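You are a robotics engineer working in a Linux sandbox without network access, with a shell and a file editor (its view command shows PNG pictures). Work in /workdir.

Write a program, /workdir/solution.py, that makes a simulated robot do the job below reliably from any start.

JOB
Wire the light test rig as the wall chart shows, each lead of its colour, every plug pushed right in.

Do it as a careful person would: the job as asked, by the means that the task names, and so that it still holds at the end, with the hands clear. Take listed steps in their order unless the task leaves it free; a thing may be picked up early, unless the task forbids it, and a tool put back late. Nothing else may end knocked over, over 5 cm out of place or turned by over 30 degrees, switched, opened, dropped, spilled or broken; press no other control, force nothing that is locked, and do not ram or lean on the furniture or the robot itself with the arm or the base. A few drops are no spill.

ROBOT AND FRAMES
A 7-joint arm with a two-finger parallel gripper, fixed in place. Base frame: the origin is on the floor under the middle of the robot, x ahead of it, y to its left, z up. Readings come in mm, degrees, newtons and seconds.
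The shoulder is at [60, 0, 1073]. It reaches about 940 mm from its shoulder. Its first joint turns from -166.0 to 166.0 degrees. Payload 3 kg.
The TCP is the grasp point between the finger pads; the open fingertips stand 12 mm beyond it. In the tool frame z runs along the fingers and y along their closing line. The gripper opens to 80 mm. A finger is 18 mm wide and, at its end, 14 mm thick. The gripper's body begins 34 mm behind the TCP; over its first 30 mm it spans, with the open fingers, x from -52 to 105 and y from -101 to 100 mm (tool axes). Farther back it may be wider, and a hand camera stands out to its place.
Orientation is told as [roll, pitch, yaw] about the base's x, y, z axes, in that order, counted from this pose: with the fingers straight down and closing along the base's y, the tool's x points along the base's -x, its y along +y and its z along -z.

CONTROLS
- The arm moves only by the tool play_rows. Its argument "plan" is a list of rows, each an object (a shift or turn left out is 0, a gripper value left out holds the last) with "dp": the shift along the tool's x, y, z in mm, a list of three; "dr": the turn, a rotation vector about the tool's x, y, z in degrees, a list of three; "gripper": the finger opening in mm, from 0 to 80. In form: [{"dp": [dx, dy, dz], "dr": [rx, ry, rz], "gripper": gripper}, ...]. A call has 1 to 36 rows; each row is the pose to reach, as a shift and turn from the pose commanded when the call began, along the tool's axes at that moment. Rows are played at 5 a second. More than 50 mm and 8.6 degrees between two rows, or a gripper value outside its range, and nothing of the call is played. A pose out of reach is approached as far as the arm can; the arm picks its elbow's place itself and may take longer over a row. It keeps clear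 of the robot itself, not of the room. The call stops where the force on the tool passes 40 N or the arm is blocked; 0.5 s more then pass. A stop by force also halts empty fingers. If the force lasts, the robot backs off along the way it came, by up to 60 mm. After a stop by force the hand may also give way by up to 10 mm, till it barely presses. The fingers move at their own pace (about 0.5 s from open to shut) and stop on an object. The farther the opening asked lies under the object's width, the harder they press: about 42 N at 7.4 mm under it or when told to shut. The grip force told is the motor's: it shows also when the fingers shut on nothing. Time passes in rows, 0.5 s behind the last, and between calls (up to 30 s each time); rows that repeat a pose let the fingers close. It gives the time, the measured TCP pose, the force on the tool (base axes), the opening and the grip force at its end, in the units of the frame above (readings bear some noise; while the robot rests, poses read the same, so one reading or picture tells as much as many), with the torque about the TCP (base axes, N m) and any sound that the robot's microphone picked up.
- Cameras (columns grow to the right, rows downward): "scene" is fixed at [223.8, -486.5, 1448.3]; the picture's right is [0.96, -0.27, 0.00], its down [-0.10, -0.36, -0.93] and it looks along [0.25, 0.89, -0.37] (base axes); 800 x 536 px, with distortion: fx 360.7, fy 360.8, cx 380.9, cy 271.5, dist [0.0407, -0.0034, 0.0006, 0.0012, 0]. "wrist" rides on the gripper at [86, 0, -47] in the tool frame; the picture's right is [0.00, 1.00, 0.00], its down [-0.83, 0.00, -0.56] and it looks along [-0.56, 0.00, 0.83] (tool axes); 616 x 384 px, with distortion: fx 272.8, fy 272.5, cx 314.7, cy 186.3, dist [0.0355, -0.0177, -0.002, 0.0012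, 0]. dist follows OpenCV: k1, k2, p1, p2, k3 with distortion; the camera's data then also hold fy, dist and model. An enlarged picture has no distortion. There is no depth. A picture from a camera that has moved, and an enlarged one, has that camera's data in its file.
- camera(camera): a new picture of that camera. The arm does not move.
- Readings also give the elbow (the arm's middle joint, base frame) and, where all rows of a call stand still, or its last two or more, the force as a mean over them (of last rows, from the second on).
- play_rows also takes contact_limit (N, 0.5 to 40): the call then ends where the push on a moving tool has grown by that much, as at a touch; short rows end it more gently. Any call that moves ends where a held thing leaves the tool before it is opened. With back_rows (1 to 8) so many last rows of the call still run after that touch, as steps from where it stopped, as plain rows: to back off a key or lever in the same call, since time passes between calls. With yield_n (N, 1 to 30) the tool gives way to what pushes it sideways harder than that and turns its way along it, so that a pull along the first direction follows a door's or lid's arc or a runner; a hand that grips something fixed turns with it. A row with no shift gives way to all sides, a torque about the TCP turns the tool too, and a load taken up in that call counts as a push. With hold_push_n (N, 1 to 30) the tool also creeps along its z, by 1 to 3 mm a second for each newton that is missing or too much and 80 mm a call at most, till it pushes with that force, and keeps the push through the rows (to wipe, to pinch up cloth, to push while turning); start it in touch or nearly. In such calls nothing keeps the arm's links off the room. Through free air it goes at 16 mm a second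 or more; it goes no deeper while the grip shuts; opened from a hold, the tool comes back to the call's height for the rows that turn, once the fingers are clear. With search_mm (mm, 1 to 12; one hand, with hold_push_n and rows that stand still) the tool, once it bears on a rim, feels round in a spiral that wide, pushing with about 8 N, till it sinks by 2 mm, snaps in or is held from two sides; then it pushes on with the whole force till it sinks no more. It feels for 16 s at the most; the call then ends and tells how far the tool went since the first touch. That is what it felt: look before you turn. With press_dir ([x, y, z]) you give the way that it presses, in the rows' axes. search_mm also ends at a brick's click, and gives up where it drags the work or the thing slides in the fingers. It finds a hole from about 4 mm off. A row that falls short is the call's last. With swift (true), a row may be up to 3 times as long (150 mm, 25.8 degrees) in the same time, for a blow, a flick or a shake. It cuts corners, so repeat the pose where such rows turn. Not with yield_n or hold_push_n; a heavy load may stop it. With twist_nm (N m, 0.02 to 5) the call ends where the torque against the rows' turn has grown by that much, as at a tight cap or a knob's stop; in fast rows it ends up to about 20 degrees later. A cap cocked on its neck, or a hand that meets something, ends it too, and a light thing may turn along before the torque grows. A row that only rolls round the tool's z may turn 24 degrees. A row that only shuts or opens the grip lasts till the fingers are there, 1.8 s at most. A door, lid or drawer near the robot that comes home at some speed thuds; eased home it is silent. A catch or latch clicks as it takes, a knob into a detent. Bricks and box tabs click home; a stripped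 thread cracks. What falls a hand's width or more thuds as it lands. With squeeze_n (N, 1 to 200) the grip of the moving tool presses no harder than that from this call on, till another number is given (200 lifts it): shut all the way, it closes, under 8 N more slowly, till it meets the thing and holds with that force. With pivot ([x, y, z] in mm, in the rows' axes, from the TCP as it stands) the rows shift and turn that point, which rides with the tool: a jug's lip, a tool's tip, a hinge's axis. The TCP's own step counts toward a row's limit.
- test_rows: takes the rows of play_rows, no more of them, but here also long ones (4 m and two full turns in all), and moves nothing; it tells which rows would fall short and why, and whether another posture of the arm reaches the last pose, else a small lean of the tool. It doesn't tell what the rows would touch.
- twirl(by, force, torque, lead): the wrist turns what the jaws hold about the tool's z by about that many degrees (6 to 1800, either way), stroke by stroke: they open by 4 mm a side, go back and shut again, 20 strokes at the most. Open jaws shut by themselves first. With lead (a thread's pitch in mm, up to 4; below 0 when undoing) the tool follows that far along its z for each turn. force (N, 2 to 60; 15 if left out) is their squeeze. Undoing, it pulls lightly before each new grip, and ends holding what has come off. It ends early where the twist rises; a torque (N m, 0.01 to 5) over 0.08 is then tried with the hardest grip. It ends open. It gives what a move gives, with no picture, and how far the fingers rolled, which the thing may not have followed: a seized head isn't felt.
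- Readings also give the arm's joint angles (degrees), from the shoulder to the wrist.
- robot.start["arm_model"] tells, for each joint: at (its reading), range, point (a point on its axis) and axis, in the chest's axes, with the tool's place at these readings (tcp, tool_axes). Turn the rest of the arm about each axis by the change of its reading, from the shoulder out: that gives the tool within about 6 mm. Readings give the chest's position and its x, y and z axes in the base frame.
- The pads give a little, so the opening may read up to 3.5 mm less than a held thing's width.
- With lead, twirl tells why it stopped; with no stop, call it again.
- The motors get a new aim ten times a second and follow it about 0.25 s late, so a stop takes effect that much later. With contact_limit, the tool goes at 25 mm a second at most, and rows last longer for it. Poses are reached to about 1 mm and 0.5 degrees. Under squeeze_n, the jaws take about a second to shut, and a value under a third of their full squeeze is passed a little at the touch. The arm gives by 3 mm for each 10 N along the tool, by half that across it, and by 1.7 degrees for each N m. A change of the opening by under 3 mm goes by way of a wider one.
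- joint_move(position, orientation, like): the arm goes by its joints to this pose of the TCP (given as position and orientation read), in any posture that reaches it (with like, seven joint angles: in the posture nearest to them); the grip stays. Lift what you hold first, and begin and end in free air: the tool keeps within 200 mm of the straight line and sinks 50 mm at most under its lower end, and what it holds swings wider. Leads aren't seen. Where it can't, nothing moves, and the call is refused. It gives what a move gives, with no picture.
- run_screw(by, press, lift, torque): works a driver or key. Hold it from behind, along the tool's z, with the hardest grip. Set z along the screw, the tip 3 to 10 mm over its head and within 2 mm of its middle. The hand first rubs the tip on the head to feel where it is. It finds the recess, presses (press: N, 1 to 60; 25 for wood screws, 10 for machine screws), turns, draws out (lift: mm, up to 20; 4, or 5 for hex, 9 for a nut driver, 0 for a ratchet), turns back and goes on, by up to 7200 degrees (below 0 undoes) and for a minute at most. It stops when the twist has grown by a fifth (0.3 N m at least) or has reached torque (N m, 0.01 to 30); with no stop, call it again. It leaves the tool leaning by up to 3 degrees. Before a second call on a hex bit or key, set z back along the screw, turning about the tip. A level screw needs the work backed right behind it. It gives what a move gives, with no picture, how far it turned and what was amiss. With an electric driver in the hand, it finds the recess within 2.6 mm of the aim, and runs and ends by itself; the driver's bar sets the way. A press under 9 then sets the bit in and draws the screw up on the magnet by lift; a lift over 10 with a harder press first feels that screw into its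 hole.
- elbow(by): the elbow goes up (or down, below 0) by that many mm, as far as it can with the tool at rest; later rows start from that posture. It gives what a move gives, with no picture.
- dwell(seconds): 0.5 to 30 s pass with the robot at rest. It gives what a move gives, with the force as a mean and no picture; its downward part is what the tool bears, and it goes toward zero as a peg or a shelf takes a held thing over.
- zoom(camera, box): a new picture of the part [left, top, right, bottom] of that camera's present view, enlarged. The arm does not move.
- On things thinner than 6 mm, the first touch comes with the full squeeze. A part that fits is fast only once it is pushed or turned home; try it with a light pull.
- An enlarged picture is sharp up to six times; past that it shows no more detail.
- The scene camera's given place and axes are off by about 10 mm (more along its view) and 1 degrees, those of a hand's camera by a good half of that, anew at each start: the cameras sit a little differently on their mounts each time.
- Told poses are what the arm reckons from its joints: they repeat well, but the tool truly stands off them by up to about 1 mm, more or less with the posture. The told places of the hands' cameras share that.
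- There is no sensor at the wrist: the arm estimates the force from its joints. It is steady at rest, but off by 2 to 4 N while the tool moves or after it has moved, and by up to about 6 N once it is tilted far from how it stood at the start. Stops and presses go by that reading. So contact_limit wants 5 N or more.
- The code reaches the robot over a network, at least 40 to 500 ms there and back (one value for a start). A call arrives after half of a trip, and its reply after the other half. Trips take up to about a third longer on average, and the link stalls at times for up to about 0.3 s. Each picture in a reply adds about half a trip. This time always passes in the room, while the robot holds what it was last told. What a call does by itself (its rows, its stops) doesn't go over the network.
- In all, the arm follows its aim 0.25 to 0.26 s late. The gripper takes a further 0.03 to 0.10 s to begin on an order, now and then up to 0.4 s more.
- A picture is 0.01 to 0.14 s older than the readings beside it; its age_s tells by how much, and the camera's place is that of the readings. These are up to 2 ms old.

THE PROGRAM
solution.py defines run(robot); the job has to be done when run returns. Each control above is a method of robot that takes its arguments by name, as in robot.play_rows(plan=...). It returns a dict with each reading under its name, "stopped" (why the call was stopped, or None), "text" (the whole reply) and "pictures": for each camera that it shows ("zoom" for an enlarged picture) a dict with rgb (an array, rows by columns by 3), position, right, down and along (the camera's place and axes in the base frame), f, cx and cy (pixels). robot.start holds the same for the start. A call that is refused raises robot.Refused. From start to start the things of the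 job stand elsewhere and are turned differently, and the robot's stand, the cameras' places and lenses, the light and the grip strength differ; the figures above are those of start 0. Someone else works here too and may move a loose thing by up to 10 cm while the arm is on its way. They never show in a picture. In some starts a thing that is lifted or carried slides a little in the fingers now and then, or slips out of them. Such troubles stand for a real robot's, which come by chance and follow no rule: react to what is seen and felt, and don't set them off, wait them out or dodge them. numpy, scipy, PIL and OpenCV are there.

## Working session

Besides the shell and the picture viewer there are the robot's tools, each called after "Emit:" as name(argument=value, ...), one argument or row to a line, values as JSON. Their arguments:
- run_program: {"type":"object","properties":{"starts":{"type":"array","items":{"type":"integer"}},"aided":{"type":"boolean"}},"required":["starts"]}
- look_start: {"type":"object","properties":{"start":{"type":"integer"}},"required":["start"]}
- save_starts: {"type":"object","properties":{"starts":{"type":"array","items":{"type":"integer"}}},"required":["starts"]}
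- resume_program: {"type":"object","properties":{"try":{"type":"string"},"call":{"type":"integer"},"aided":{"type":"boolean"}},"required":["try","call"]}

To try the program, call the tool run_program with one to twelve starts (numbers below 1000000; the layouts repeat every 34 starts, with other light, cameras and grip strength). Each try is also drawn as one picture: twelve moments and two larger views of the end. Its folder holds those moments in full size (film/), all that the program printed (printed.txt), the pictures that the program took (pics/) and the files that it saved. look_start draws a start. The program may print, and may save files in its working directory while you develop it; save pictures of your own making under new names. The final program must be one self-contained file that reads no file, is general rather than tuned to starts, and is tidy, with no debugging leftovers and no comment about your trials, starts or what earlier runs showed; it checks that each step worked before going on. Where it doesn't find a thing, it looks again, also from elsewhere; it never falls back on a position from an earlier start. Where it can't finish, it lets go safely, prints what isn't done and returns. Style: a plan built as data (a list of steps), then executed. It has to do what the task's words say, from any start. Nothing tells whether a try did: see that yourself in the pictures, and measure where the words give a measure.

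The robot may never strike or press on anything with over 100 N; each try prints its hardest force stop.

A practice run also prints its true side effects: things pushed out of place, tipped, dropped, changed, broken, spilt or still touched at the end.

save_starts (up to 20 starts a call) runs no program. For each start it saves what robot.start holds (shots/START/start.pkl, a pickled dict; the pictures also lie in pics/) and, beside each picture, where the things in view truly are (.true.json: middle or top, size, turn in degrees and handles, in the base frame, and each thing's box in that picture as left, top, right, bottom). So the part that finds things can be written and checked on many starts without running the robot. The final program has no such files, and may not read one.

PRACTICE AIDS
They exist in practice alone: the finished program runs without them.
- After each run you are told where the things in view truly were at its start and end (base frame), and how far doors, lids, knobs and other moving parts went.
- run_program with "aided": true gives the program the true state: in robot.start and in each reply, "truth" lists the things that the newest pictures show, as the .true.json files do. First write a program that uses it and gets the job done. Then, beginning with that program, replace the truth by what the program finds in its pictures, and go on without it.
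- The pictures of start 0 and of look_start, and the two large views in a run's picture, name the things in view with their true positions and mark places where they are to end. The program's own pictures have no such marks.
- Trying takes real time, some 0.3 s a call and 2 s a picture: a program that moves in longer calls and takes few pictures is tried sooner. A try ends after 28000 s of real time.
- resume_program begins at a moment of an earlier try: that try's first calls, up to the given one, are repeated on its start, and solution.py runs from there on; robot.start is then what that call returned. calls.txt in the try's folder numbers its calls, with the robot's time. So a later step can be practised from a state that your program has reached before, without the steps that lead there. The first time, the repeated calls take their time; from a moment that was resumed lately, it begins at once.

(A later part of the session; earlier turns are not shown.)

```bash
cd /workdir && cat src/60_job.py
```

```text
# ---------------------------------------------------------------- the job

SEATED_OUT = 12.5                     # how far a seated plug's middle stands before the boxes
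PLUG_WIDTHS, CABLE_WIDTHS = (11.0, 14.2), (0.8, 6.0)
CARRY_Z, CLEAR_Z = 115.0, 165.0
SHIFT_COST, STUCK_COST = 1.5, 40.0
MOVES_PER_LEAD, ROUNDS = 8, 3

# Places of the hand camera in the rig frame, with its turn from the rig's heading and its tilt.
SOCKET_LOOKS = [(120, -170, 215, 0, 44), (-130, -170, 215, 0, 44), (-290, -170, 215, -40, 42),
                (-100, -150, 225, -40, 25), (170, -150, 225, 40, 25), (-60, -150, 215, 40, 42)]
CHART_LOOKS = [(-40, -190, 330, 0, 66), (0, -210, 290, 0, 74), (-90, -220, 340, 0, 64)]
BENCH_LOOKS = [(-260, -178, 365, 0, 12), (-20, -178, 365, 0, 12), (220, -178, 365, 0, 12)]
# How far the camera stands behind a plug, its height and its tilt; the later ones suit plugs near the robot.
CLOSE_LOOKS = [(18, 225, 26), (55, 222, 35), (90, 210, 44)]


class Crowded(Trouble):
    """Something lies under or between the fingers."""


@dataclass
class Move:
    """One plug's way toward its goal. Its cable ends at the anchor; its lead's sockets lie `span` apart."""
    plug: Plug
    goal: Plug
    anchor: complex
    span: float = 0.0
    swing: float = 0.0
    cost: float = 0.0
    grasp: Grasp = None
    plugs_in: bool = False


@dataclass
class Effort:
    """What a lead has taken since one of its plugs last went in."""
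    shifts: int = 0
    misses: tuple = ()
    trouble: Trouble = None


class Wiring:
    """What is known of the rig and its leads, and the ways to look at them and to handle them."""

    def __init__(self, robot):
        self.robot, self.arm = robot, Arm(robot)
        self.eye = Eye(self.arm)
        self.rig = self.survey = self.held = None
        self.sockets, self.sightings, self.leads, self.twins = dict(SOCKETS), [], [], Twins()
        self.ends, self.filled, self.fresh, self.effort = {}, set(), False, Effort()

    # ---- looking

    def look_at_pose(self, pose):
        self.arm.go(pose, opening=80)
        self.arm.straighten()
        return self.eye.look()

    def look_from(self, s, n, z, turn, tilt):
        return self.look_at_pose(self.eye.pose_for(self.rig.world(s, n, z), self.rig.heading + turn, tilt))

    def room_views(self):
        yield from (View(picture) for picture in self.robot.start["pictures"].values())
        for azimuth in (70, 25, -20, -65):
            place = self.arm.shoulder + 380 * bearing(azimuth) + 80 * UP
            yield self.look_at_pose(self.eye.pose_for(place, azimuth, 45))
            yield View(self.robot.camera(camera="scene")["pictures"]["scene"])

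    def find_rig(self):
        for view in self.room_views():
            for self.rig in rig_guesses(view, self.arm.shoulder)[:1]:
                closer = rig_guesses(self.look_from(SOCKETS["green IN"], -230, 340, 0, 40), self.arm.shoulder)
                if closer:
                    self.rig = replace(closer[0], heading=wrap(closer[0].heading))
                    return
        raise Trouble("the rig is not to be seen")

    def fit_rig(self, height, doubt):
        level = replace(self.rig, origin=np.r_[self.rig.origin[:2], height])
        self.rig, self.sockets, self.eye.mount, misfit = adjust(self.sightings, level, self.eye.mount, doubt)
        return misfit

    def find_sockets(self):
        for look in SOCKET_LOOKS * 2:
            view = self.look_from(*look)
            marks = socket_marks(view, self.rig, 25 if self.sightings else 60)
            if len(marks) >= 4:
                self.sightings.append((view, marks))
                if self.fit_rig(USUAL_BENCH_HEIGHT, 5) > 1:
                    self.sightings.clear()
                if len(self.sightings) >= len(SOCKET_LOOKS):
                    return
        if len(self.sightings) < 3:
            raise Trouble("the sockets are not to be made out")

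    def read_chart(self):
        for look in CHART_LOOKS:
            self.leads = sorted(charted_leads(self.look_from(*look), self.rig),
                                key=lambda lead: SOCKETS[lead.sockets[1]])
            if self.leads:
                return
        raise Trouble("the chart is not to be read")

    def look_over_bench(self, aside=0.0):
        near = self.rig.spot_of(self.arm.pose.place).real
        looks = BENCH_LOOKS if near < BENCH_LOOKS[1][0] else BENCH_LOOKS[::-1]
        seats = [self.seated(lead.colour, socket) for lead in self.leads for socket in lead.sockets
                 if socket in self.filled]
        self.survey = Survey([TopView(self.look_from(s + aside, *rest), self.rig) for s, *rest in looks], seats)
        for colour in {lead.colour for lead in self.leads}:
            self.sort_ends([lead for lead in self.leads if lead.colour == colour])
        self.fresh = True

    def sort_ends(self, leads):
        """Share the plugs of one colour out among the chart's leads of that colour."""
        ends = [plug for plug in self.survey.inserted + self.survey.loose
                if plug.colour == leads[0].colour][:2 * len(leads)]
        groups = [ends] * len(leads)
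        if len(leads) == 2 and ends:
            groups = self.twins.pairs(ends, self.survey.top_over(np.mean([end.spot for end in ends])))
            groups.sort(key=lambda group: sum(end.spot.real / len(group) for end in group))
        shares = [dict(zip(leads, order)) for order in itertools.permutations(groups)]
        self.ends.update(min(shares, key=lambda share: sum(end.socket not in (None, *lead.sockets)
                                                           for lead in leads for end in share[lead])))

    def feel_bench(self):
        """Touch a free spot of the bench: its height settles those of the plugs and the sockets."""
        self.look_over_bench()
        spots = np.add.outer(np.arange(-250, 200, 10.0), 1j * np.arange(BENCH_FRONT + 35, -100, 10.0)).ravel()
        spot = spots[np.argmax(np.minimum(self.survey.read(self.survey.room, spots), 70) - np.abs(spots + 150j) / 20)]
        touch = Pose(self.rig.at(spot, FINGER_REACH), self.rig.heading)
        self.arm.go(touch.shifted(100 * UP), touch.shifted(10 * UP), opening=20)
        reached = self.arm.move(touch.shifted(-8 * UP), step=1.2, contact_limit=6)
        height = self.arm.pose.place[2] - FINGER_REACH
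        self.arm.go(touch.shifted(100 * UP))
        if reached or abs(height - self.rig.origin[2]) > 6:
            raise Trouble("the bench was not felt where it was seen")
        self.fit_rig(height, 0.1)
        self.look_over_bench()

    # ---- choosing

    def seated(self, colour, socket):
        """A plug as it stands when pushed right into a socket."""
        return Plug(colour, complex(self.sockets[socket], -SEATED_OUT), 1j, socket=socket)

    def is_home(self, lead, plug):
        return plug.socket in lead.sockets and plug.spot.imag > -SEATED_OUT - 4

    def is_wired(self, lead):
        return sum(self.is_home(lead, plug) for plug in self.ends[lead]) == 2

    def handiest_order(self):
        """The order in which the wired leads are least likely to lie on plugs that are still to be taken."""
        def threat(lead, later):
            left, right = (self.seated(lead.colour, socket).tail for socket in lead.sockets)
            span = abs(right - left)
            depth = 0.42 * np.sqrt(CABLE_LENGTHS[lead.colour] ** 2 - span ** 2)
            spots = np.array([plug.spot for plug in self.ends[later]], complex) - (left + right) / 2
            bight = np.hypot(spots.real / (span / 2 + 15), spots.imag / depth)
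            return np.clip(1 - np.abs(spots) * (1 - 1 / bight) / 70, 0, 1).sum()

        return min(itertools.permutations(self.leads),
                   key=lambda order: sum(threat(*pair) for pair in itertools.combinations(order, 2)))

    def planner(self, survey=None):
        return Planner(self.arm, self.rig, survey or self.survey, self.survey.inserted, self.effort.misses)

    def rate(self, planner, move, effort):
        """Settle a move's grasp. The more often the lead has been shifted, the tighter a grasp may be."""
        swing = natural_swing(move.plug, move.goal.spot - 40j, move.anchor)
        shift_cost, crowded = SHIFT_COST * (1 + effort.shifts), isinstance(effort.trouble, Crowded)
        direct = None if crowded else planner.for_plugging(move.plug, swing, 1 + move.span / 100)
        options = [(direct.cost, direct, True) if direct else (STUCK_COST, None, False)]
        if not direct or direct.cost > shift_cost:
            shift = planner.for_shifting(move.plug, swing, crowded)
            options += [(shift_cost + shift.cost, shift, False)] if shift else []
        cost, grasp, plugs_in = min(options, key=lambda option: option[0])
        return replace(move, cost=cost, swing=swing, grasp=grasp, plugs_in=plugs_in)

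    def choose_move(self, lead):
        """The next move: a plug that sits amiss comes out first, then the lead's plugs go toward their sockets."""
        for other in self.leads:
            for plug in self.ends[other]:
                if plug.socket and not self.is_home(other, plug):
                    plug.spot = complex(self.sockets[plug.socket], min(plug.spot.imag, -SEATED_OUT))
                    return Move(plug, plug, plug.tail, grasp=Grasp(plug, 1, PLUGGING_LEAN, PLUGGING_ALONG, gap=4.0))
        planner, ends, options = self.planner(), self.ends[lead], []
        goals = [self.seated(lead.colour, socket) for socket in lead.sockets]
        span = abs(goals[1].spot - goals[0].spot)
        for plug, (goal, other) in itertools.product(ends, itertools.permutations(goals)):
            mate = next((end for end in ends if end is not plug), other)
            if plug.socket or mate.socket == goal.socket:
                continue
            move, later = self.rate(planner, Move(plug, goal, mate.tail, span), self.effort), 0.6
            stretch = abs(mate.tail - goal.tail)
            if not mate.socket and stretch < CABLE_LENGTHS[lead.colour] - 50:
                later = min(self.rate(planner, Move(mate, other, goal.tail, span), Effort()).cost, 5)
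            options.append((move.cost + 0.8 * later + stretch / 2000, move))
        if not options:
            raise Trouble("a plug is not to be seen")
        return min(options, key=lambda option: option[0])[1]

    def look_closer(self, move):
        """Look at the plug from near by, with the wrist already wound, and settle the move."""
        plug, grasp, heading = move.plug, move.grasp, self.planner().pose(move.grasp).heading
        rear = grasp.piece.spot + grasp.way * min(((plug.spot - grasp.piece.spot) / grasp.way).real, 0)
        poses = [self.eye.pose_for(self.rig.at(rear - back * grasp.way, z), heading, tilt)
                 for back, z, tilt in CLOSE_LOOKS]
        top = TopView(self.look_at_pose(max(poses, key=lambda pose: min(self.arm.stretch(pose), 310))), self.rig)
        seen = top.fit(plug.colour, plug.spot)
        if seen.likeness < 0.7 or abs(seen.spot - plug.spot) > 12 or abs(seen.way - plug.way) > 0.4:
            raise Trouble("the plug no longer lies where it was seen")
        plug.spot, plug.way = seen.spot, seen.way
        planner = self.planner(Survey([top], []))
        return planner, self.rate(planner, move, self.effort)

    # ---- handling

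    def rise(self):
        """Take the hand up from whatever it is near."""
        _, n, z = self.rig.local(self.arm.pose.place)
        if z < CLEAR_Z - 5:
            back = -self.rig.axes[1] * np.clip(n + 50, 0, 30)
            self.arm.go(self.arm.pose.shifted(back + 45 * UP), self.arm.pose.shifted(back + (CLEAR_Z - z) * UP))

    def pick(self, planner, move):
        """Grip a plug or its cable and raise it a little. Fingers that meet a cable stay just above it."""
        grasp, pose = move.grasp, planner.pose(move.grasp)
        self.arm.go(pose.shifted(HOVER * UP), pose.shifted(24 * UP), opening=grasp.opening, step=30)
        self.arm.move(pose, step=3, contact_limit=7)
        short = self.arm.pose.place[2] - pose.place[2]
        if short > 1.5:
            if short > 4 or grasp.on_cable:
                raise Crowded("a finger came down on something")
            grasp, pose = replace(grasp, lift=grasp.lift + short + 0.5), pose.shifted((short + 0.5) * UP)
            self.arm.go(pose)
        width, (least, most) = self.arm.grip(0), CABLE_WIDTHS if grasp.on_cable else PLUG_WIDTHS
        if not least < width < most:
            self.arm.grip(grasp.opening)
            if width < 1:
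                raise Trouble("the fingers closed on nothing")
            raise Crowded("the fingers closed on something else")
        self.held, out = replace(move, grasp=grasp), planner.way_out(grasp)
        start = pose if grasp.plug.socket else pose.shifted(2 * UP)
        self.arm.go(start, start.shifted(out), start.shifted(out + 30 * UP), step=5 if grasp.plug.socket else 12)

    def carry(self, goal):
        """Turn the held plug over the open bench, with slack in its cable, and bring it over a pose."""
        def within_reach(spot):
            reach = max(CABLE_LENGTHS[move.plug.colour] - 100, abs(there - move.anchor))
            return move.anchor + (spot - move.anchor) * min(1, reach / abs(spot - move.anchor))

        move, start = self.held, self.arm.pose
        here, there = (self.rig.spot_of(pose.place) for pose in (start, goal))
        middle = within_reach(complex((here + there).real / 2, min((here + there).imag / 2, -170)))
        self.arm.go(replace(start, place=self.rig.at(within_reach(here), CARRY_Z)),
                    Pose(self.rig.at(middle, CARRY_Z), start.heading + 0.7 * (goal.heading - start.heading), goal.lean),
                    replace(goal, place=self.rig.at(there, CARRY_Z)), step=25)
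        if not move.grasp.on_cable and self.arm.width < PLUG_WIDTHS[0]:
            raise Trouble("the plug slipped in the fingers")

    def lay_down(self):
        planner, move, grasp = self.planner(), self.held, self.held.grasp
        swing = move.swing - (self.arm.pose.heading - planner.pose(grasp).heading) - grasp.skew
        laid = planner.resting_place(grasp, self.arm.pose.heading, swing, move.goal.spot, move.anchor) or grasp
        pose = planner.pose(laid)
        self.twins.note(move.plug, laid.plug)
        self.carry(pose)
        self.arm.go(pose.shifted(20 * UP), step=25)
        self.arm.move(pose.shifted(0.5 * UP), step=3, contact_limit=7)
        self.let_go()

    def let_go(self):
        self.arm.grip(2 * PLUG_RADIUS + 10)
        self.held = None
        self.rise()

    def insert(self):
        move, inward = self.held, self.rig.axes[1]
        home = self.planner().pose(move.grasp.holding(move.goal))
        self.carry(home.shifted(-65 * inward))
        self.arm.go(home.shifted(-35 * inward + 20 * UP), home.shifted(-22 * inward), step=15)
        self.arm.move(home.shifted(4 * inward), step=2.5, contact_limit=6)
        heard = self.arm.reply.get("heard", "")
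        reply = self.arm.play([{}] * 10, hold_push_n=20, search_mm=5, press_dir=(self.arm.axes.T @ inward).tolist())
        if "snap" not in heard + reply.get("heard", ""):
            self.arm.go(home.shifted(-45 * inward), step=10)
            raise Trouble("the plug did not snap in")
        self.filled.add(move.goal.socket)
        self.twins.note(move.plug, move.goal)
        self.let_go()

    def recover(self):
        """Free the hand after a trouble; what it still holds is laid on the bench."""
        if self.held and self.arm.width > 2:
            with suppress(Trouble):
                self.lay_down()
        with suppress(Trouble):
            if self.held:
                self.twins.note(self.held.plug, None)
                self.let_go()
            self.rise()

    def wire(self, lead):
        """Move the lead's plugs until both are seen in their sockets."""
        self.effort = Effort()
        for count in range(MOVES_PER_LEAD + 1):
            move = None
            try:
                if not self.fresh:
                    self.look_over_bench(aside=(35, 0, -35)[count % 3] if self.effort.trouble else 0)
                if self.is_wired(lead):
                    return
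                if count == MOVES_PER_LEAD:
                    break
                self.fresh = False
                planner, move = self.planner(), self.choose_move(lead)
                if move.grasp and not move.plug.socket:
                    planner, move = self.look_closer(move)
                if not move.grasp:
                    raise Trouble("the hand has no room at the plug")
                self.pick(planner, move)
                if move.plugs_in:
                    self.insert()
                    self.effort = Effort()
                else:
                    self.lay_down()
                    self.effort = Effort(self.effort.shifts + 1)
            except Trouble as trouble:
                print(f"{lead}: {trouble}; looking again")
                missed = (move.grasp.spot,) if move and move.grasp else ()
                self.effort = Effort(self.effort.shifts, self.effort.misses + missed, trouble)
                self.recover()
        raise Trouble("its plugs are not both in their sockets")


# ---------------------------------------------------------------- the plan

@dataclass
class Step:
    """An entry of the plan. Its action raises Trouble unless it sees or feels that it has worked."""
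    aim: str
    action: Callable
    tries: int = 1
    vital: bool = False


def preparation_plan(job):
    return [Step("find the rig", job.find_rig, 2, vital=True),
            Step("locate the sockets", job.find_sockets, 2, vital=True),
            Step("read the chart", job.read_chart, 2, vital=True),
            Step("feel the bench's height", job.feel_bench, 3, vital=True)]


def wiring_plan(job):
    """The later rounds check each lead again, and mend what was left undone or has been disturbed."""
    return [Step(f"plug in the {lead}", partial(job.wire, lead)) for lead in job.handiest_order() * ROUNDS]


def execute(plan, job):
    """Carry the steps out in turn; tells whether all the vital ones worked."""
    for step in plan:
        for _ in range(step.tries):
            try:
                step.action()
                break
            except Trouble as trouble:
                print(f"Could not {step.aim}: {trouble}")
                if job.rig:
                    job.recover()
        else:
            if step.vital:
                return False
    return True


def run(robot):
    job = Wiring(robot)
    if not execute(preparation_plan(job), job):
        print("Not done: no lead is wired.")
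        return
    execute(wiring_plan(job), job)
    undone = [str(lead) for lead in job.leads if not job.is_wired(lead)]
    print(f"Not done: the {', the '.join(undone)}." if undone else "The rig is wired as the chart shows.")
```

```bash
cd /workdir && cat src/30_rig.py src/35_chart.py; cat dev/debug.py dev/extra1.py dev/build.sh
```

```text
# ---------------------------------------------------------------- finding the rig

def rig_guesses(view, shoulder):
    """Rig frames that would explain a row of a red, a green and a blue lamp, best first."""
    tint, lamps = tints(cv2.GaussianBlur(view.rgb, (0, 0), 1)), []
    for i, least in enumerate((0.5, 0.25, 0.3)):
        mask = cv2.morphologyEx((tint[..., i] > least).astype(np.uint8), cv2.MORPH_OPEN, disc(2.9))
        _, _, stats, middles = cv2.connectedComponentsWithStats(mask)
        places = view.at_height(middles, USUAL_BENCH_HEIGHT + 60)
        depths = (places - view.place) @ view.axes[2]
        areas = stats[:, cv2.CC_STAT_AREA] * (depths / view.focal[0]) ** 2
        lamps.append(places[1:][((depths > 0) & (areas > 1500) & (areas < 25000))[1:]])
    guesses = []
    for red, green, blue in itertools.product(*lamps):
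        misfit = abs(np.linalg.norm(blue - red) - (SOCKETS["blue IN"] - SOCKETS["red IN"])) \
            + 2 * np.linalg.norm((red + blue) / 2 - green)
        middle = Frame((red + green + blue) / 3, heading_of(blue - red) + 90)
        rig = Frame(middle.world(-SOCKETS["green IN"], -BOX_DEPTH / 2, -60), middle.heading)
        s, n, _ = rig.local(shoulder)
        if misfit < 90 and abs(s) < 400 and -900 < n < -450:
            guesses.append((misfit + abs(s) / 10 + abs(n) / 10, rig))
    return [rig for _, rig in sorted(guesses, key=lambda guess: guess[0])]


def dark_discs(view, rig):
    """The pixels of the socket-sized dark discs on the boxes' fronts."""
    scale = 0.5
    along, up = np.meshgrid(np.arange(-420, 360, scale), np.arange(-5, 90, scale))
    points = rig.world(along, 0, up)
    shade = view.sample(points, view.rgb.max(2).astype(np.float32))
    smooth = cv2.GaussianBlur(shade, (0, 0), 1 / scale)
    around = cv2.erode(smooth, disc(7.5 / scale) - np.pad(disc(6 / scale), 3))
    contrast = (around - smooth) / (around + 10) * cv2.erode(view.sample(points, view.unhidden()), disc(8 / scale))
    pixels = []
    for peak in zip(*np.nonzero((contrast > 0.2) & (contrast == cv2.dilate(contrast, disc(6 / scale))))):
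        depth = around[peak] - smooth[peak]
        dark = np.clip((around[peak] - shade) / depth - 0.3, 0, 0.4) / 0.4
        dark *= np.hypot(along - along[peak], up - up[peak]) < 5
        if 15 < dark.sum() * scale ** 2 < 60:
            pixels.append(view.pixel(np.tensordot(dark, points, 2) / dark.sum()))
    return np.reshape(pixels, (-1, 2))


def socket_marks(view, rig, slack):
    """Name the dark discs by the sockets' spacing; they may lie `slack` off their due places."""
    pixels, built, best, marks = dark_discs(view, rig), np.array(list(SOCKETS.values())), 0, {}
    if len(pixels) < 2:
        return marks
    seen = rig.local(view.at_height(pixels, rig.origin[2] + SOCKET_Z)) @ (1, 1j, 0)
    for (i, j), (a, b) in itertools.product(itertools.permutations(range(len(seen)), 2),
                                            itertools.combinations(range(len(built)), 2)):
        stretch = (seen[j] - seen[i]) / (built[b] - built[a])
        due = seen[i] + stretch * (built - built[a])
        off = np.abs(due[:, None] - seen)
        found = (off.min(1) < 3) & (np.abs(due - built) < slack)
        score = found.sum() - np.abs(due - built).mean() / (4 * slack)
        if abs(stretch - 1) < 0.15 and score > best:
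            best = score
            marks = {name: pixels[k] for name, k, hit in zip(SOCKETS, off.argmin(1), found) if hit}
    return marks


def adjust(sightings, rig, mount, height_doubt):
    """Fit the rig's frame, its sockets' places and the camera's mount to all socket sightings."""
    names, built = list(SOCKETS), np.array(list(SOCKETS.values()))

    def unpack(x):
        return Frame(rig.origin + x[6:9], rig.heading + x[9]), built + x[10:]

    def misfit(x):
        frame, places = unpack(x)
        terms = [x[:3] / 20, x[3:6] / 2, [x[8] / height_doubt], [x[9] / 30], x[10:] / 2]
        for view, marks in sightings:
            view.correct(x[:6])
            for name, pixel in marks.items():
                point = frame.world(places[names.index(name)], 0, SOCKET_Z)
                terms.append((view.pixel(point) - pixel) / view.focal * np.linalg.norm(point - view.place))
        return np.concatenate(terms)

    fit = optimize.least_squares(misfit, np.r_[mount, np.zeros(4 + len(names))], loss="soft_l1", f_scale=0.7)
    frame, places = unpack(fit.x)
    return frame, dict(zip(names, places)), fit.x[:6], float(np.sqrt(np.mean(misfit(fit.x)[8 + len(names):] ** 2)))


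# ---------------------------------------------------------------- reading the chart

@dataclass(frozen=True)
class Lead:
    colour: str
    sockets: tuple

    def __str__(self):
        return f"{self.colour} lead from {self.sockets[0]} to {self.sockets[1]}"


def charted_leads(view, rig):
    """The leads that the chart shows: a wire drops from each socket and meets its mate at its foot."""
    along, up = np.meshgrid(np.arange(-400, 400, 0.5), np.arange(420, 110, -0.5))
    points = rig.world(along, WALL, up)
    rgb = view.sample(points).astype(np.float32)
    paper = cv2.morphologyEx(cv2.GaussianBlur(rgb, (0, 0), 1), cv2.MORPH_CLOSE, np.ones((1, 25), np.uint8))
    ratio = rgb / (paper + 1)
    ink = (ratio.min(-1) < 0.62) * cv2.erode(view.sample(points, view.unhidden()), np.ones((1, 25), np.uint8))
    upright = cv2.morphologyEx(ink, cv2.MORPH_OPEN, np.ones((20, 1), np.uint8))
    counts = (np.diff(upright.astype(int), axis=1) > 0).sum(1)
    band = np.nonzero(ndimage.binary_erosion(counts == len(SOCKETS), iterations=12))[0]
    if not len(band):
        return []
    row, wires = band[-1], []
    for (columns,), name in zip(ndimage.find_objects(ndimage.label(upright[row])[0]), SOCKETS):
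        column = (columns.start + columns.stop) // 2
        tint = tints(255 * ratio[row - 10:row + 10, column].mean(0))
        drawn = ndimage.binary_closing(upright[row - 20:, column - 6:column + 7].any(1), iterations=12)
        wires.append((COLOURS[tint.argmax()] if tint.max() > 0.15 else "black", drawn[20:].argmin(), name))
    leads = []
    while wires:
        colour, foot, name = wires.pop(0)
        mates = [wire for wire in wires if wire[0] == colour and abs(wire[1] - foot) < 20]
        if not mates:
            return []
        wires.remove(mates[0])
        leads.append(Lead(colour, (name, mates[0][2])))
    return leads




import pickle, functools, time, traceback
_run=run; LOG=open('log.txt','w'); REC=dict(views=[],events=[]); CTX=dict(job=None,stack=[])
def log(*a):
    print(*a,file=LOG); LOG.flush()
def _c(z): return f"({z.real:.0f},{z.imag:.0f})"
def _plug(p): return f"{p.colour[0] if p.colour!='black' else 'k'}{_c(p.spot)}@{np.angle(p.way/1j,deg=True):.0f}"
def _truth(job,truth):
    out=[]
    for t in truth or []:
        if 'plug' in t['name']:
            s,n,z=job.rig.local(t['centre']); out.append((t['name'].split()[0],round(float(s),1),round(float(n),1),round(float(z),1),round(wrap(t['yaw']+90-job.rig.heading)),t.get('tilt')))
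    return out
class Spy:
    def __init__(s,robot): s.r=robot; s.start=robot.start; s.Refused=robot.Refused; s.k=0; s.truth=None
    def __getattr__(s,name):
        def call(**kw):
            r=getattr(s.r,name)(**kw); s.k+=1; job=CTX['job']
            if 'truth' in r and r.get('pictures'): s.truth=r['truth']
            if name not in('camera','zoom') and job and job.rig:
                p=job.rig.local(r['position']); opts={k:v for k,v in kw.items() if k not in('plan','press_dir')}
                f=np.array(r.get('mean force',r['ft_force']))@job.rig.axes.T
                extra={k:v for k,v in r.items() if k in('heard','the tool went since the first touch')}
                log(f"   #{s.k} t{r['clock']:.0f} {'/'.join(CTX['stack'][1:])} {name[:4]}{len(kw.get('plan',[]))} {opts or ''} at {p[0]:.1f},{p[1]:.1f},{p[2]:.1f} w{r['gripper_width']:.1f} f{np.round(f)} q{np.round(r['joint angles']).astype(int)}",r['stopped'] or '',extra or '')
                if kw.get('hold_push_n'): log('      TEXT',r['text'].replace('\n',' | '))
            return r
        return call
def traced(cls,name,after=None,before=None):
    f=getattr(cls,name)
    @functools.wraps(f)
    def g(self,*a,**k):
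        CTX['job']=self; CTX['stack'].append(name)
        try:
            if before: before(self,*a)
            r=f(self,*a,**k)
            if after: after(self,r,*a)
            return r
        except Trouble as e:
            log('TROUBLE in',name,e); raise
        finally: CTX['stack'].pop()
    setattr(cls,name,g)
_vo=Eye.view_of
def _view_of(self,picture):
    v=_vo(self,picture); job=CTX['job']
    if True:
        d=dict(v.__dict__); d['rgb']=cv2.imencode('.png',v.rgb)[1]
        REC['views'].append(dict(view=d,stack=list(CTX['stack']),k=job.robot.k,rig=job.rig and (job.rig.origin,job.rig.heading),seated=list(job.filled),sockets=dict(job.sockets),truth=job.robot.truth,held=job.held and {**job.held.grasp.__dict__,'plug':job.held.plug.__dict__}))
    return v
Eye.view_of=_view_of
def _check(job):
    T=[t for t in job.robot.truth or [] if 'black' in t['name']]
    return ''
def a_survey(job,r,*a): log(f"SURVEY v{len(REC['views'])-1}",*[_plug(p)+f":{p.likeness:.2f}" for p in sorted(job.survey.loose,key=lambda p:p.spot.real)],'| IN',*[f"{p.socket[:3]}{p.socket[-2:]}:{p.likeness:.1f},{p.spot.imag+12.5:.0f}" for p in job.survey.inserted],'| TW',*[round(g[0]-job.twins.guesses[0][0]) for g in job.twins.guesses[1:]],_check(job))
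def a_move(job,m,lead,*a):
    g=m.grasp; log('MOVE',m.goal.socket,'PLUG' if m.plugs_in else 'SHIFT',f"cost {m.cost:.2f} swing {m.swing:.0f}",g and f'{_plug(g.plug)} f{g.facing} {_c(complex(g.along))} a{g.aside} k{g.skew} g{g.gap}')
for n in ('find_rig','find_sockets','read_chart','wire','pick','carry','lay_down','let_go','insert','recover','rise','inspect','tug','check_seat','check_hold'):
    if hasattr(Wiring,n): traced(Wiring,n)
traced(Wiring,'handiest_order',lambda job,r:log('NOTE order',[l.sockets[1] for l in r]))
traced(Wiring,'feel_bench',lambda job,r:log('RIG',job.rig,job.eye.mount.round(2)))
traced(Wiring,'look_over_bench',a_survey); traced(Wiring,'choose_move',a_move); traced(Wiring,'look_closer',lambda job,r,*a:(LOG.write(f'  v{len(REC["views"])-1} '),a_move(job,r[1],None)))
EXTRA
def run(robot):
    try: _run(Spy(robot))
    except Exception: log(traceback.format_exc()); print(traceback.format_exc())
    finally:
        job=CTX['job']; REC['rig']=(job.rig.origin,job.rig.heading); REC['sockets']=job.sockets
        pickle.dump(REC,open('rec.pkl','wb'))
_mv=Arm.move
def _move(self,*w,**k):
    job=CTX['job']
    if CTX['stack'][-1:]==['insert'] and k.get('contact_limit'):
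        job.eye.view_of(job.robot.zoom(camera='wrist',box=[234,284,394,384])['pictures']['zoom'])
        tcp=job.rig.local(self.pose.place)
        log(f'   HELD v{len(REC["views"])-1}',[(t[4:],np.round(np.array(t[1:4])-tcp,1).tolist()) for t in _truth(job,job.robot.truth) if np.linalg.norm(np.array(t[1:4])-tcp)<25])
    return _mv(self,*w,**k)
Arm.move=_move
#!/bin/bash
cd /workdir
if [ "$1" = clean ]; then cat src/*.py > solution.py; else
(cat src/*.py; python - "$1" <<'P'
import sys
print(open('dev/debug.py').read().replace('EXTRA',open(sys.argv[1]).read() if sys.argv[1] else ''))
P
) > solution.py; fi
python -m py_compile solution.py && wc -l solution.py
```

```bash
cd /workdir && cat dev/lib.py dev/t18.py dev/t20.py dev/t21.py dev/t22.py dev/t23.py dev/brief.sh dev/sv.py dev/fin.py; ls; ls runs 2>/dev/null | tail -30
```

```text
import glob, pickle, json, sys, os
import numpy as np
np.set_printoptions(suppress=True,linewidth=200,precision=2)
for _f in sorted(glob.glob('/workdir/src/*.py')): exec(compile(open(_f).read(),_f,'exec'))
def mkview(d):
    v=View.__new__(View); v.__dict__.update(d); return v
def data(run):
    D=pickle.load(open(glob.glob(f'/workdir/runs/{run}/**/data.pkl',recursive=True)[0],'rb')); return D
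def save(name,im): cv2.imwrite('/workdir/tmp/'+name+'.png',np.ascontiguousarray(im[...,::-1]))
def grid(ims,cols):
    ims=list(ims)
    while len(ims)%cols: ims.append(np.zeros_like(ims[0]))
    return np.vstack([np.hstack(ims[i:i+cols]) for i in range(0,len(ims),cols)])
def rec(run):
    R=pickle.load(open(f'/workdir/runs/{run}/rec.pkl','rb'))
    for x in R['views']:
        d=dict(x['view']); d['rgb']=cv2.imdecode(d['rgb'],1); x['v']=mkview(d); x['frame']=x['rig'] and Frame(*x['rig'])
    return R
def ortho(x,s0=-430,s1=400,n0=-340,n1=40,z=7,k=1.0,label=None):
    S,N=np.meshgrid(np.arange(s0,s1,1/k),np.arange(n1,n0,-1/k))
    im=x['v'].sample(x['frame'].world(S,N,z)).copy()
    if label is not None: cv2.putText(im,str(label),(4,im.shape[0]-6),0,.6,(255,255,0),1)
    return im
def mosaic(R,i,s0=-430,s1=400,n0=-340,n1=40,k=1.0):
    xs=R['views'][i-2:i+1]; ims=[ortho(x,s0,s1,n0,n1,k=k) for x in xs]
    near=np.argmin([abs(np.arange(s0,s1,1/k)-x['frame'].local(x['v'].place)[0]) for x in xs],0)
    im=np.choose(near[None,:,None],ims).astype(np.uint8).copy(); cv2.putText(im,f"v{i}",(4,im.shape[0]-6),0,.6,(255,255,0),1); return im
def surveys(R):
    I=[i for i,x in enumerate(R['views']) if x['stack'][-1:]==['look_over_bench']]; return I[2::3]
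exec(open('/workdir/dev/lib.py').read())
def setup(run,i,start=None):
    R=rec(run); xs=R['views'][i-2:i+1]; rig=xs[-1]['frame']
    st=pickle.load(open(f'/workdir/shots/{int(run.split("start")[1])%34}/start.pkl','rb'))
    class Rb: start=st
    job=Wiring(Rb); job.rig=rig; job.sockets=xs[-1]['sockets']; job.filled=set(xs[-1]['seated'])
    job.leads=[Lead('black',('supply OUT','dimmer IN')),Lead('black',('dimmer OUT','splitter IN')),Lead('red',('splitter C','red IN')),Lead('green',('splitter A','green IN')),Lead('blue',('splitter B','blue IN'))]
    seats=[job.seated(l.colour,s) for l in job.leads for s in l.sockets if s in job.filled]
    job.survey=Survey([TopView(x['v'],rig) for x in xs],seats)
    return job
if __name__=='__main__':
  for i in (42,46,50):
    job=setup('012_start5',i); P=job.planner(); print(i,job.rig.local(job.arm.shoulder))
    for p in job.survey.loose:
        if p.colour=='green':
            g=Grasp(p,1,PLUGGING_LEAN,PLUGGING_ALONG); pose=P.pose(g)
            print(np.round(p.spot),round(np.angle(p.way/1j,deg=True)),'wind',round(pose.heading-job.arm.azimuth(pose.place)),'stretch',round(job.arm.stretch(pose.shifted(130*UP))),P.clear(pose,g.opening),P.in_the_way(g)/7)
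import re,glob,sys
rows=[]
for f in sorted(sum((glob.glob(f'runs/{a}_start*/log.txt') for a in sys.argv[1:]),[])):
    L=open(f).read().split('\n'); cur=None
    for l in L:
        if 'MOVE' in l: cur=dict(run=f.split('/')[1],move=re.sub(r'.*MOVE ','',l))
        m=re.search(r' pick play4 .* at [-\d.]+,[-\d.]+,([-\d.]+) w([\d.]+)',l)
        if m and cur and 'z' not in cur: cur['z']=float(m[1]); cur['w']=float(m[2])
        m=re.search(r'HELD v\d+ \[\(\((-?\d+), (\d+)\), \[(.*?)\]',l)
        if m and cur: cur['yaw']=int(m[1]); cur['tilt']=int(m[2]); cur['off']=m[3]
        m=re.search(r'hold_push_n.* at ([-\d.]+),([-\d.]+),([-\d.]+) w',l)
        if m and cur: cur['n']=float(m[2]); cur['snap']='snap' in l; rows.append(cur)
        m=re.search(r'grip_force: ([\d.]+)',l)
        if m and cur: cur['gf']=float(m[1])
print(len(rows),'insertions',sum(r['snap'] for r in rows),'snapped')
for r in rows:
    if not r['snap'] or r.get('z',0)>16.3 or r.get('tilt',90)<84: print(r['run'],r['move'][:60],'|z',r.get('z'),r.get('w'),'tilt',r.get('tilt'),r.get('yaw'),r.get('off'),'n',r['n'],r['snap'],r.get('gf'))
print(sorted({(r['run'],round(r['gf'])) for r in rows if r is next(x for x in rows if x['run']==r['run'])}))
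import re,glob,sys
for f in sorted(sum((glob.glob(f'runs/{a}_start*/log.txt') for a in sys.argv[1:]),[])):
    out=[]
    for l in open(f):
        m=re.match(r'  v\d+ MOVE (\w+ \w+) (PLUG|SHIFT) cost ([\d.]+) swing (-?\d+) (\w)\((-?\d+),(-?\d+)\)@(-?\d+) f(-?1) \((-?\d+),(-?\d+)\)',l)
        if m:
            tug=abs(complex(int(m[10]),int(m[11])))>24
            t='P' if m[2]=='PLUG' else 'T' if tug else 'S'
            out.append(m[5]+t+(f"[{m[7]}@{m[8]}]" if t!='P' or int(m[7])>-95 else ''))
        if l.startswith('TROUBLE') and 'in wire' not in l: out.append('!')
        if "pop" in l and 'TEXT' not in l: out.append('POP')
        if "thud" in l and 'TEXT' not in l: out.append('THUD')
    print(f.split('/')[1],' '.join(out[:34]))
exec(open('/workdir/dev/lib.py').read())
import re
rows=[]
for f in sorted(sum((glob.glob(f'runs/{a}_start*/log.txt') for a in sys.argv[1:]),[])):
    run=f.split('/')[1]; R=pickle.load(open(f'runs/{run}/rec.pkl','rb')); cur=None
    for l in open(f):
        m=re.match(r'  v(\d+) MOVE .* (\w)\((-?\d+),(-?\d+)\)@(-?\d+) f',l)
        if m:
            x=R['views'][int(m[1])]; rig=Frame(*x['rig']); spot=complex(int(m[3]),int(m[4]))
            T=[t for t in x['truth'] if 'plug' in t['name']]
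            t=min(T,key=lambda t:abs(rig.spot_of(t['centre'])-spot))
            cur=dict(run=run,v=int(m[1]),z=round(float(rig.local(t['centre'])[2]),1),tilt0=t.get('tilt'),err=round(abs(rig.spot_of(t['centre'])-spot),1)); rows.append(cur)
        m=re.search(r' pick play4 .* w([\d.]+)',l)
        if m and cur and 'w' not in cur: cur['w']=float(m[1])
        m=re.search(r'HELD v\d+ \[\(\((-?\d+), (\d+)\)',l)
        if m and cur: cur['tilt']=int(m[2])
        if 'hold_push_n' in l and cur and 'TEXT' not in l: cur['snap']='snap' in l
print(len(rows))
for r in rows:
    if abs(r['tilt0']-90)>3 or abs(r.get('tilt',90)-90)>4 or r['z']>8.6: print(r)
exec(open('/workdir/dev/lib.py').read())
def axis(top,p):
    """slope of the paint's middle line"""
    for _ in range(2):
        a,b=np.meshgrid(np.arange(-9,9.1,1.),np.arange(-11,11.1,.5),indexing='ij')
        w=np.clip(top.read(top.paint[p.colour],p.spot+p.way*(a+1j*b))*1.5-.25,0,1)
        k,c=np.polyfit(a[:,0],(w*b).sum(1)/(w.sum(1)+1e-6),1)
        p=replace(p,spot=p.spot+1j*c*p.way,way=p.way*np.exp(1j*k))
    return p
out=[]
for run in sys.argv[1:]:
    R=rec(run)
    for i,x in enumerate(R['views']):
        close=x['stack'][-1:]==['look_closer']
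        if not(close or (x['stack'][-1:]==['look_over_bench'] and 11<=i<=13)): continue
        rig=x['frame']; top=TopView(x['v'],rig)
        for t in x['truth']:
            if 'plug' not in t['name'] or abs(t['tilt']-90)>1: continue
            s=rig.spot_of(t['centre'])
            if rig.local(t['centre'])[2]>8 or top.read(cv2.erode(top.seen,disc(30)),np.array([s]))[0]<1: continue
            p=top.fit(t['name'].split()[0],s)
            if p.likeness<1.0: continue
            q=axis(top,p); e=lambda p:(np.angle(p.way/1j,deg=True)-(t['yaw']+90-rig.heading)+90)%180-90
            o=(s-top.nadir)/p.way
            out.append((close,p.colour=='black',abs(o.imag),abs(o.real),e(p),e(q),p.likeness))
out=np.array(out,float)
for close in (1,0):
  for k in (0,1):
    for lo,hi in ((0,30),(30,100),(100,180),(180,300)):
        m=(out[:,0]==close)&(out[:,1]==k)&(out[:,2]>=lo)&(out[:,2]<hi)&(out[:,3]<130)
        if m.sum()>2: print('close' if close else 'survey','black' if k else 'colour',lo,hi,m.sum(),'fit sd %.1f max %.1f | axis sd %.1f max %.1f p90 %.1f'%(out[m,4].std(),abs(out[m,4]).max(),out[m,5].std(),abs(out[m,5]).max(),np.percentile(abs(out[m,5]),90)))
#!/bin/bash
# brief view of a run's log
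grep -E "SURVEY|MOVE|TROUBLE|HELD|hold_push|heard|Traceback|Error|RIG|NOTE" runs/$1/log.txt | grep -v TEXT | sed -E "s/np\.float64//g; s/stopped in row [0-9]+: //; s/; the commanded pose[^{]*//; s/\{'hold_push_n[^}]*\}//; s/the tool went since the first touch/went/; s/q\[[^]]*\]//; s/it sank and bears again, or is held from two sides/sank/" | cut -c1-${2:-260}
exec(open('/workdir/dev/lib.py').read())
# sv.py run cols k s0 s1 [indices...]
R=rec(sys.argv[1]); cols=int(sys.argv[2]); k=float(sys.argv[3]); s0,s1=map(int,sys.argv[4:6])
I=[int(a) for a in sys.argv[6:]] or surveys(R)[1:]
save('a',grid([mosaic(R,i,s0,s1,k=k) if i in surveys(R) else ortho(R['views'][i],s0,s1,k=k,label=i) for i in I],cols))
exec(open('/workdir/dev/lib.py').read())
# fin.py cols k run[:index]...   last (or given) survey mosaics
ims=[]
for a in sys.argv[3:]:
    run,*i=a.split(':'); R=rec(run); S=surveys(R); im=mosaic(R,S[int(i[0])] if i else S[-1],n0=-335,n1=30,k=float(sys.argv[2]))
    cv2.putText(im,run,(70,im.shape[0]-6),0,.5,(255,255,0),1); ims.append(im)
save('a',grid(ims,int(sys.argv[1])))
__pycache__
dev
pics
runs
shots
solution.py
src
start0
tmp
007_start7
008_start1
008_start4
009_start0
009_start1
009_start4
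009_start7
010_start0
010_start1
010_start12
010_start14
010_start15
010_start2
010_start26
010_start33
010_start6
010_start7
011_start15
012_start10
012_start11
012_start13
012_start15
012_start16
012_start17
012_start18
012_start2
012_start3
012_start5
012_start8
012_start9
```

```bash
cd /workdir && python dev/t21.py 010 012; python dev/sv.py 012_start5 3 0.8 -430 400 && cp tmp/a.png tmp/b.png; python -c "
from PIL import Image; print(Image.open('/workdir/tmp/b.png').size)"
```

```text
010_start0 kP kP kP kP rP rS[-167@-117] rP ! rP gP gS[-121@-167] gP bS[-105@156] bS[-164@132] bS[-204@122] bP bS[-174@107] bS[-145@83] bS[-112@69] ! ! bS[-131@75] bS[-131@76] bP
010_start1 kP kP kP kP rP rS[-135@-150] rP gP gP bP bP
010_start12 kP kP kP kP rP rP gP gP bP bP
010_start14 kP kP rS[-125@159] rP rP kP kP gP gP bP bP
010_start15 kP kP rS[-141@-156] rP rP kP kP gP ! ! ! ! ! ! ! ! ! ! ! ! ! ! ! ! ! ! ! ! ! ! ! ! ! !
010_start2 kP kP kP kP rP rS[-167@-178] rS[-189@-61] rP ! rP ! ! ! gS[-130@172] gP ! ! ! bS[-253@-150] bP bP ! ! ! ! ! ! ! ! ! ! ! ! !
010_start26 gS[-132@-146] gP gP rS[-144@-144] rP rP kP kP kP kP bS[-262@-159] bP bP
010_start33 kP kS[-113@51] kP kP kS[-274@165] kP rP rP gP gP bP bP
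010_start6 kP kP kP kP gP gP rP rP bP bS[-121@-99] bP
010_start7 kS[-192@180] kP kP kP kS[-236@-162] kP gP gP rP rP bS[-164@-148] bP bP
012_start10 kP kP kP kP gP gP rP rP bP bS[-132@173] bP
012_start11 kP kT[-233@-146] kP POP kT[-233@154] ! kT[-234@154] kP kP ! kP kT[-42@76] ! kT[-16@30] POP THUD kP ! kP ! kP kP[-94@30] POP POP gS[-200@-149] gP gS[-185@-145] gP rP rP bP bS[-220@-116] bP kT[-49@135]
012_start13 kP kP kP kP rP rP ! gP gP bP bP
012_start15 kP kP rS[-141@-156] rP rP kP kP gP gP bP bP
012_start16 kP kT[-40@-23] kP kP kP rP rP bS[-125@-142] bP bS[-161@-118] bP gP gP
012_start17 kP kP kP kP gP gP rP rP bP bP
012_start18 kP kP kP kP rP rP gP gP bP bS[-243@-149] THUD ! bP
012_start2 kP kP kP kP rS[-185@-158] rP rP gP gT[-156@167] ! gT[-156@166] ! gT[-156@166] POP gP gP bS[-252@-150] bP bP
012_start3 kS[-123@174] kP kS[-121@-95] kP kP kP rP rS[-192@121] rP gP gP bS[-218@161] bP bP
012_start5 kP kP kP kS[-113@113] kP gP ! gS[-217@71] gS[-208@125] gS[-181@168] gT[-147@-102] ! gT[-146@-101] ! gS[-85@-166] rP rS[-155@-150] rP bS[-136@126] bP bP ! bP ! gS[-99@-132] !
012_start8 kP kP kP kP gP gP rP rP bP bP
012_start9 kP kP kP kP gT[-173@179] gP gT[-181@112] gP rP rP bP bP
(1992, 3952)
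```

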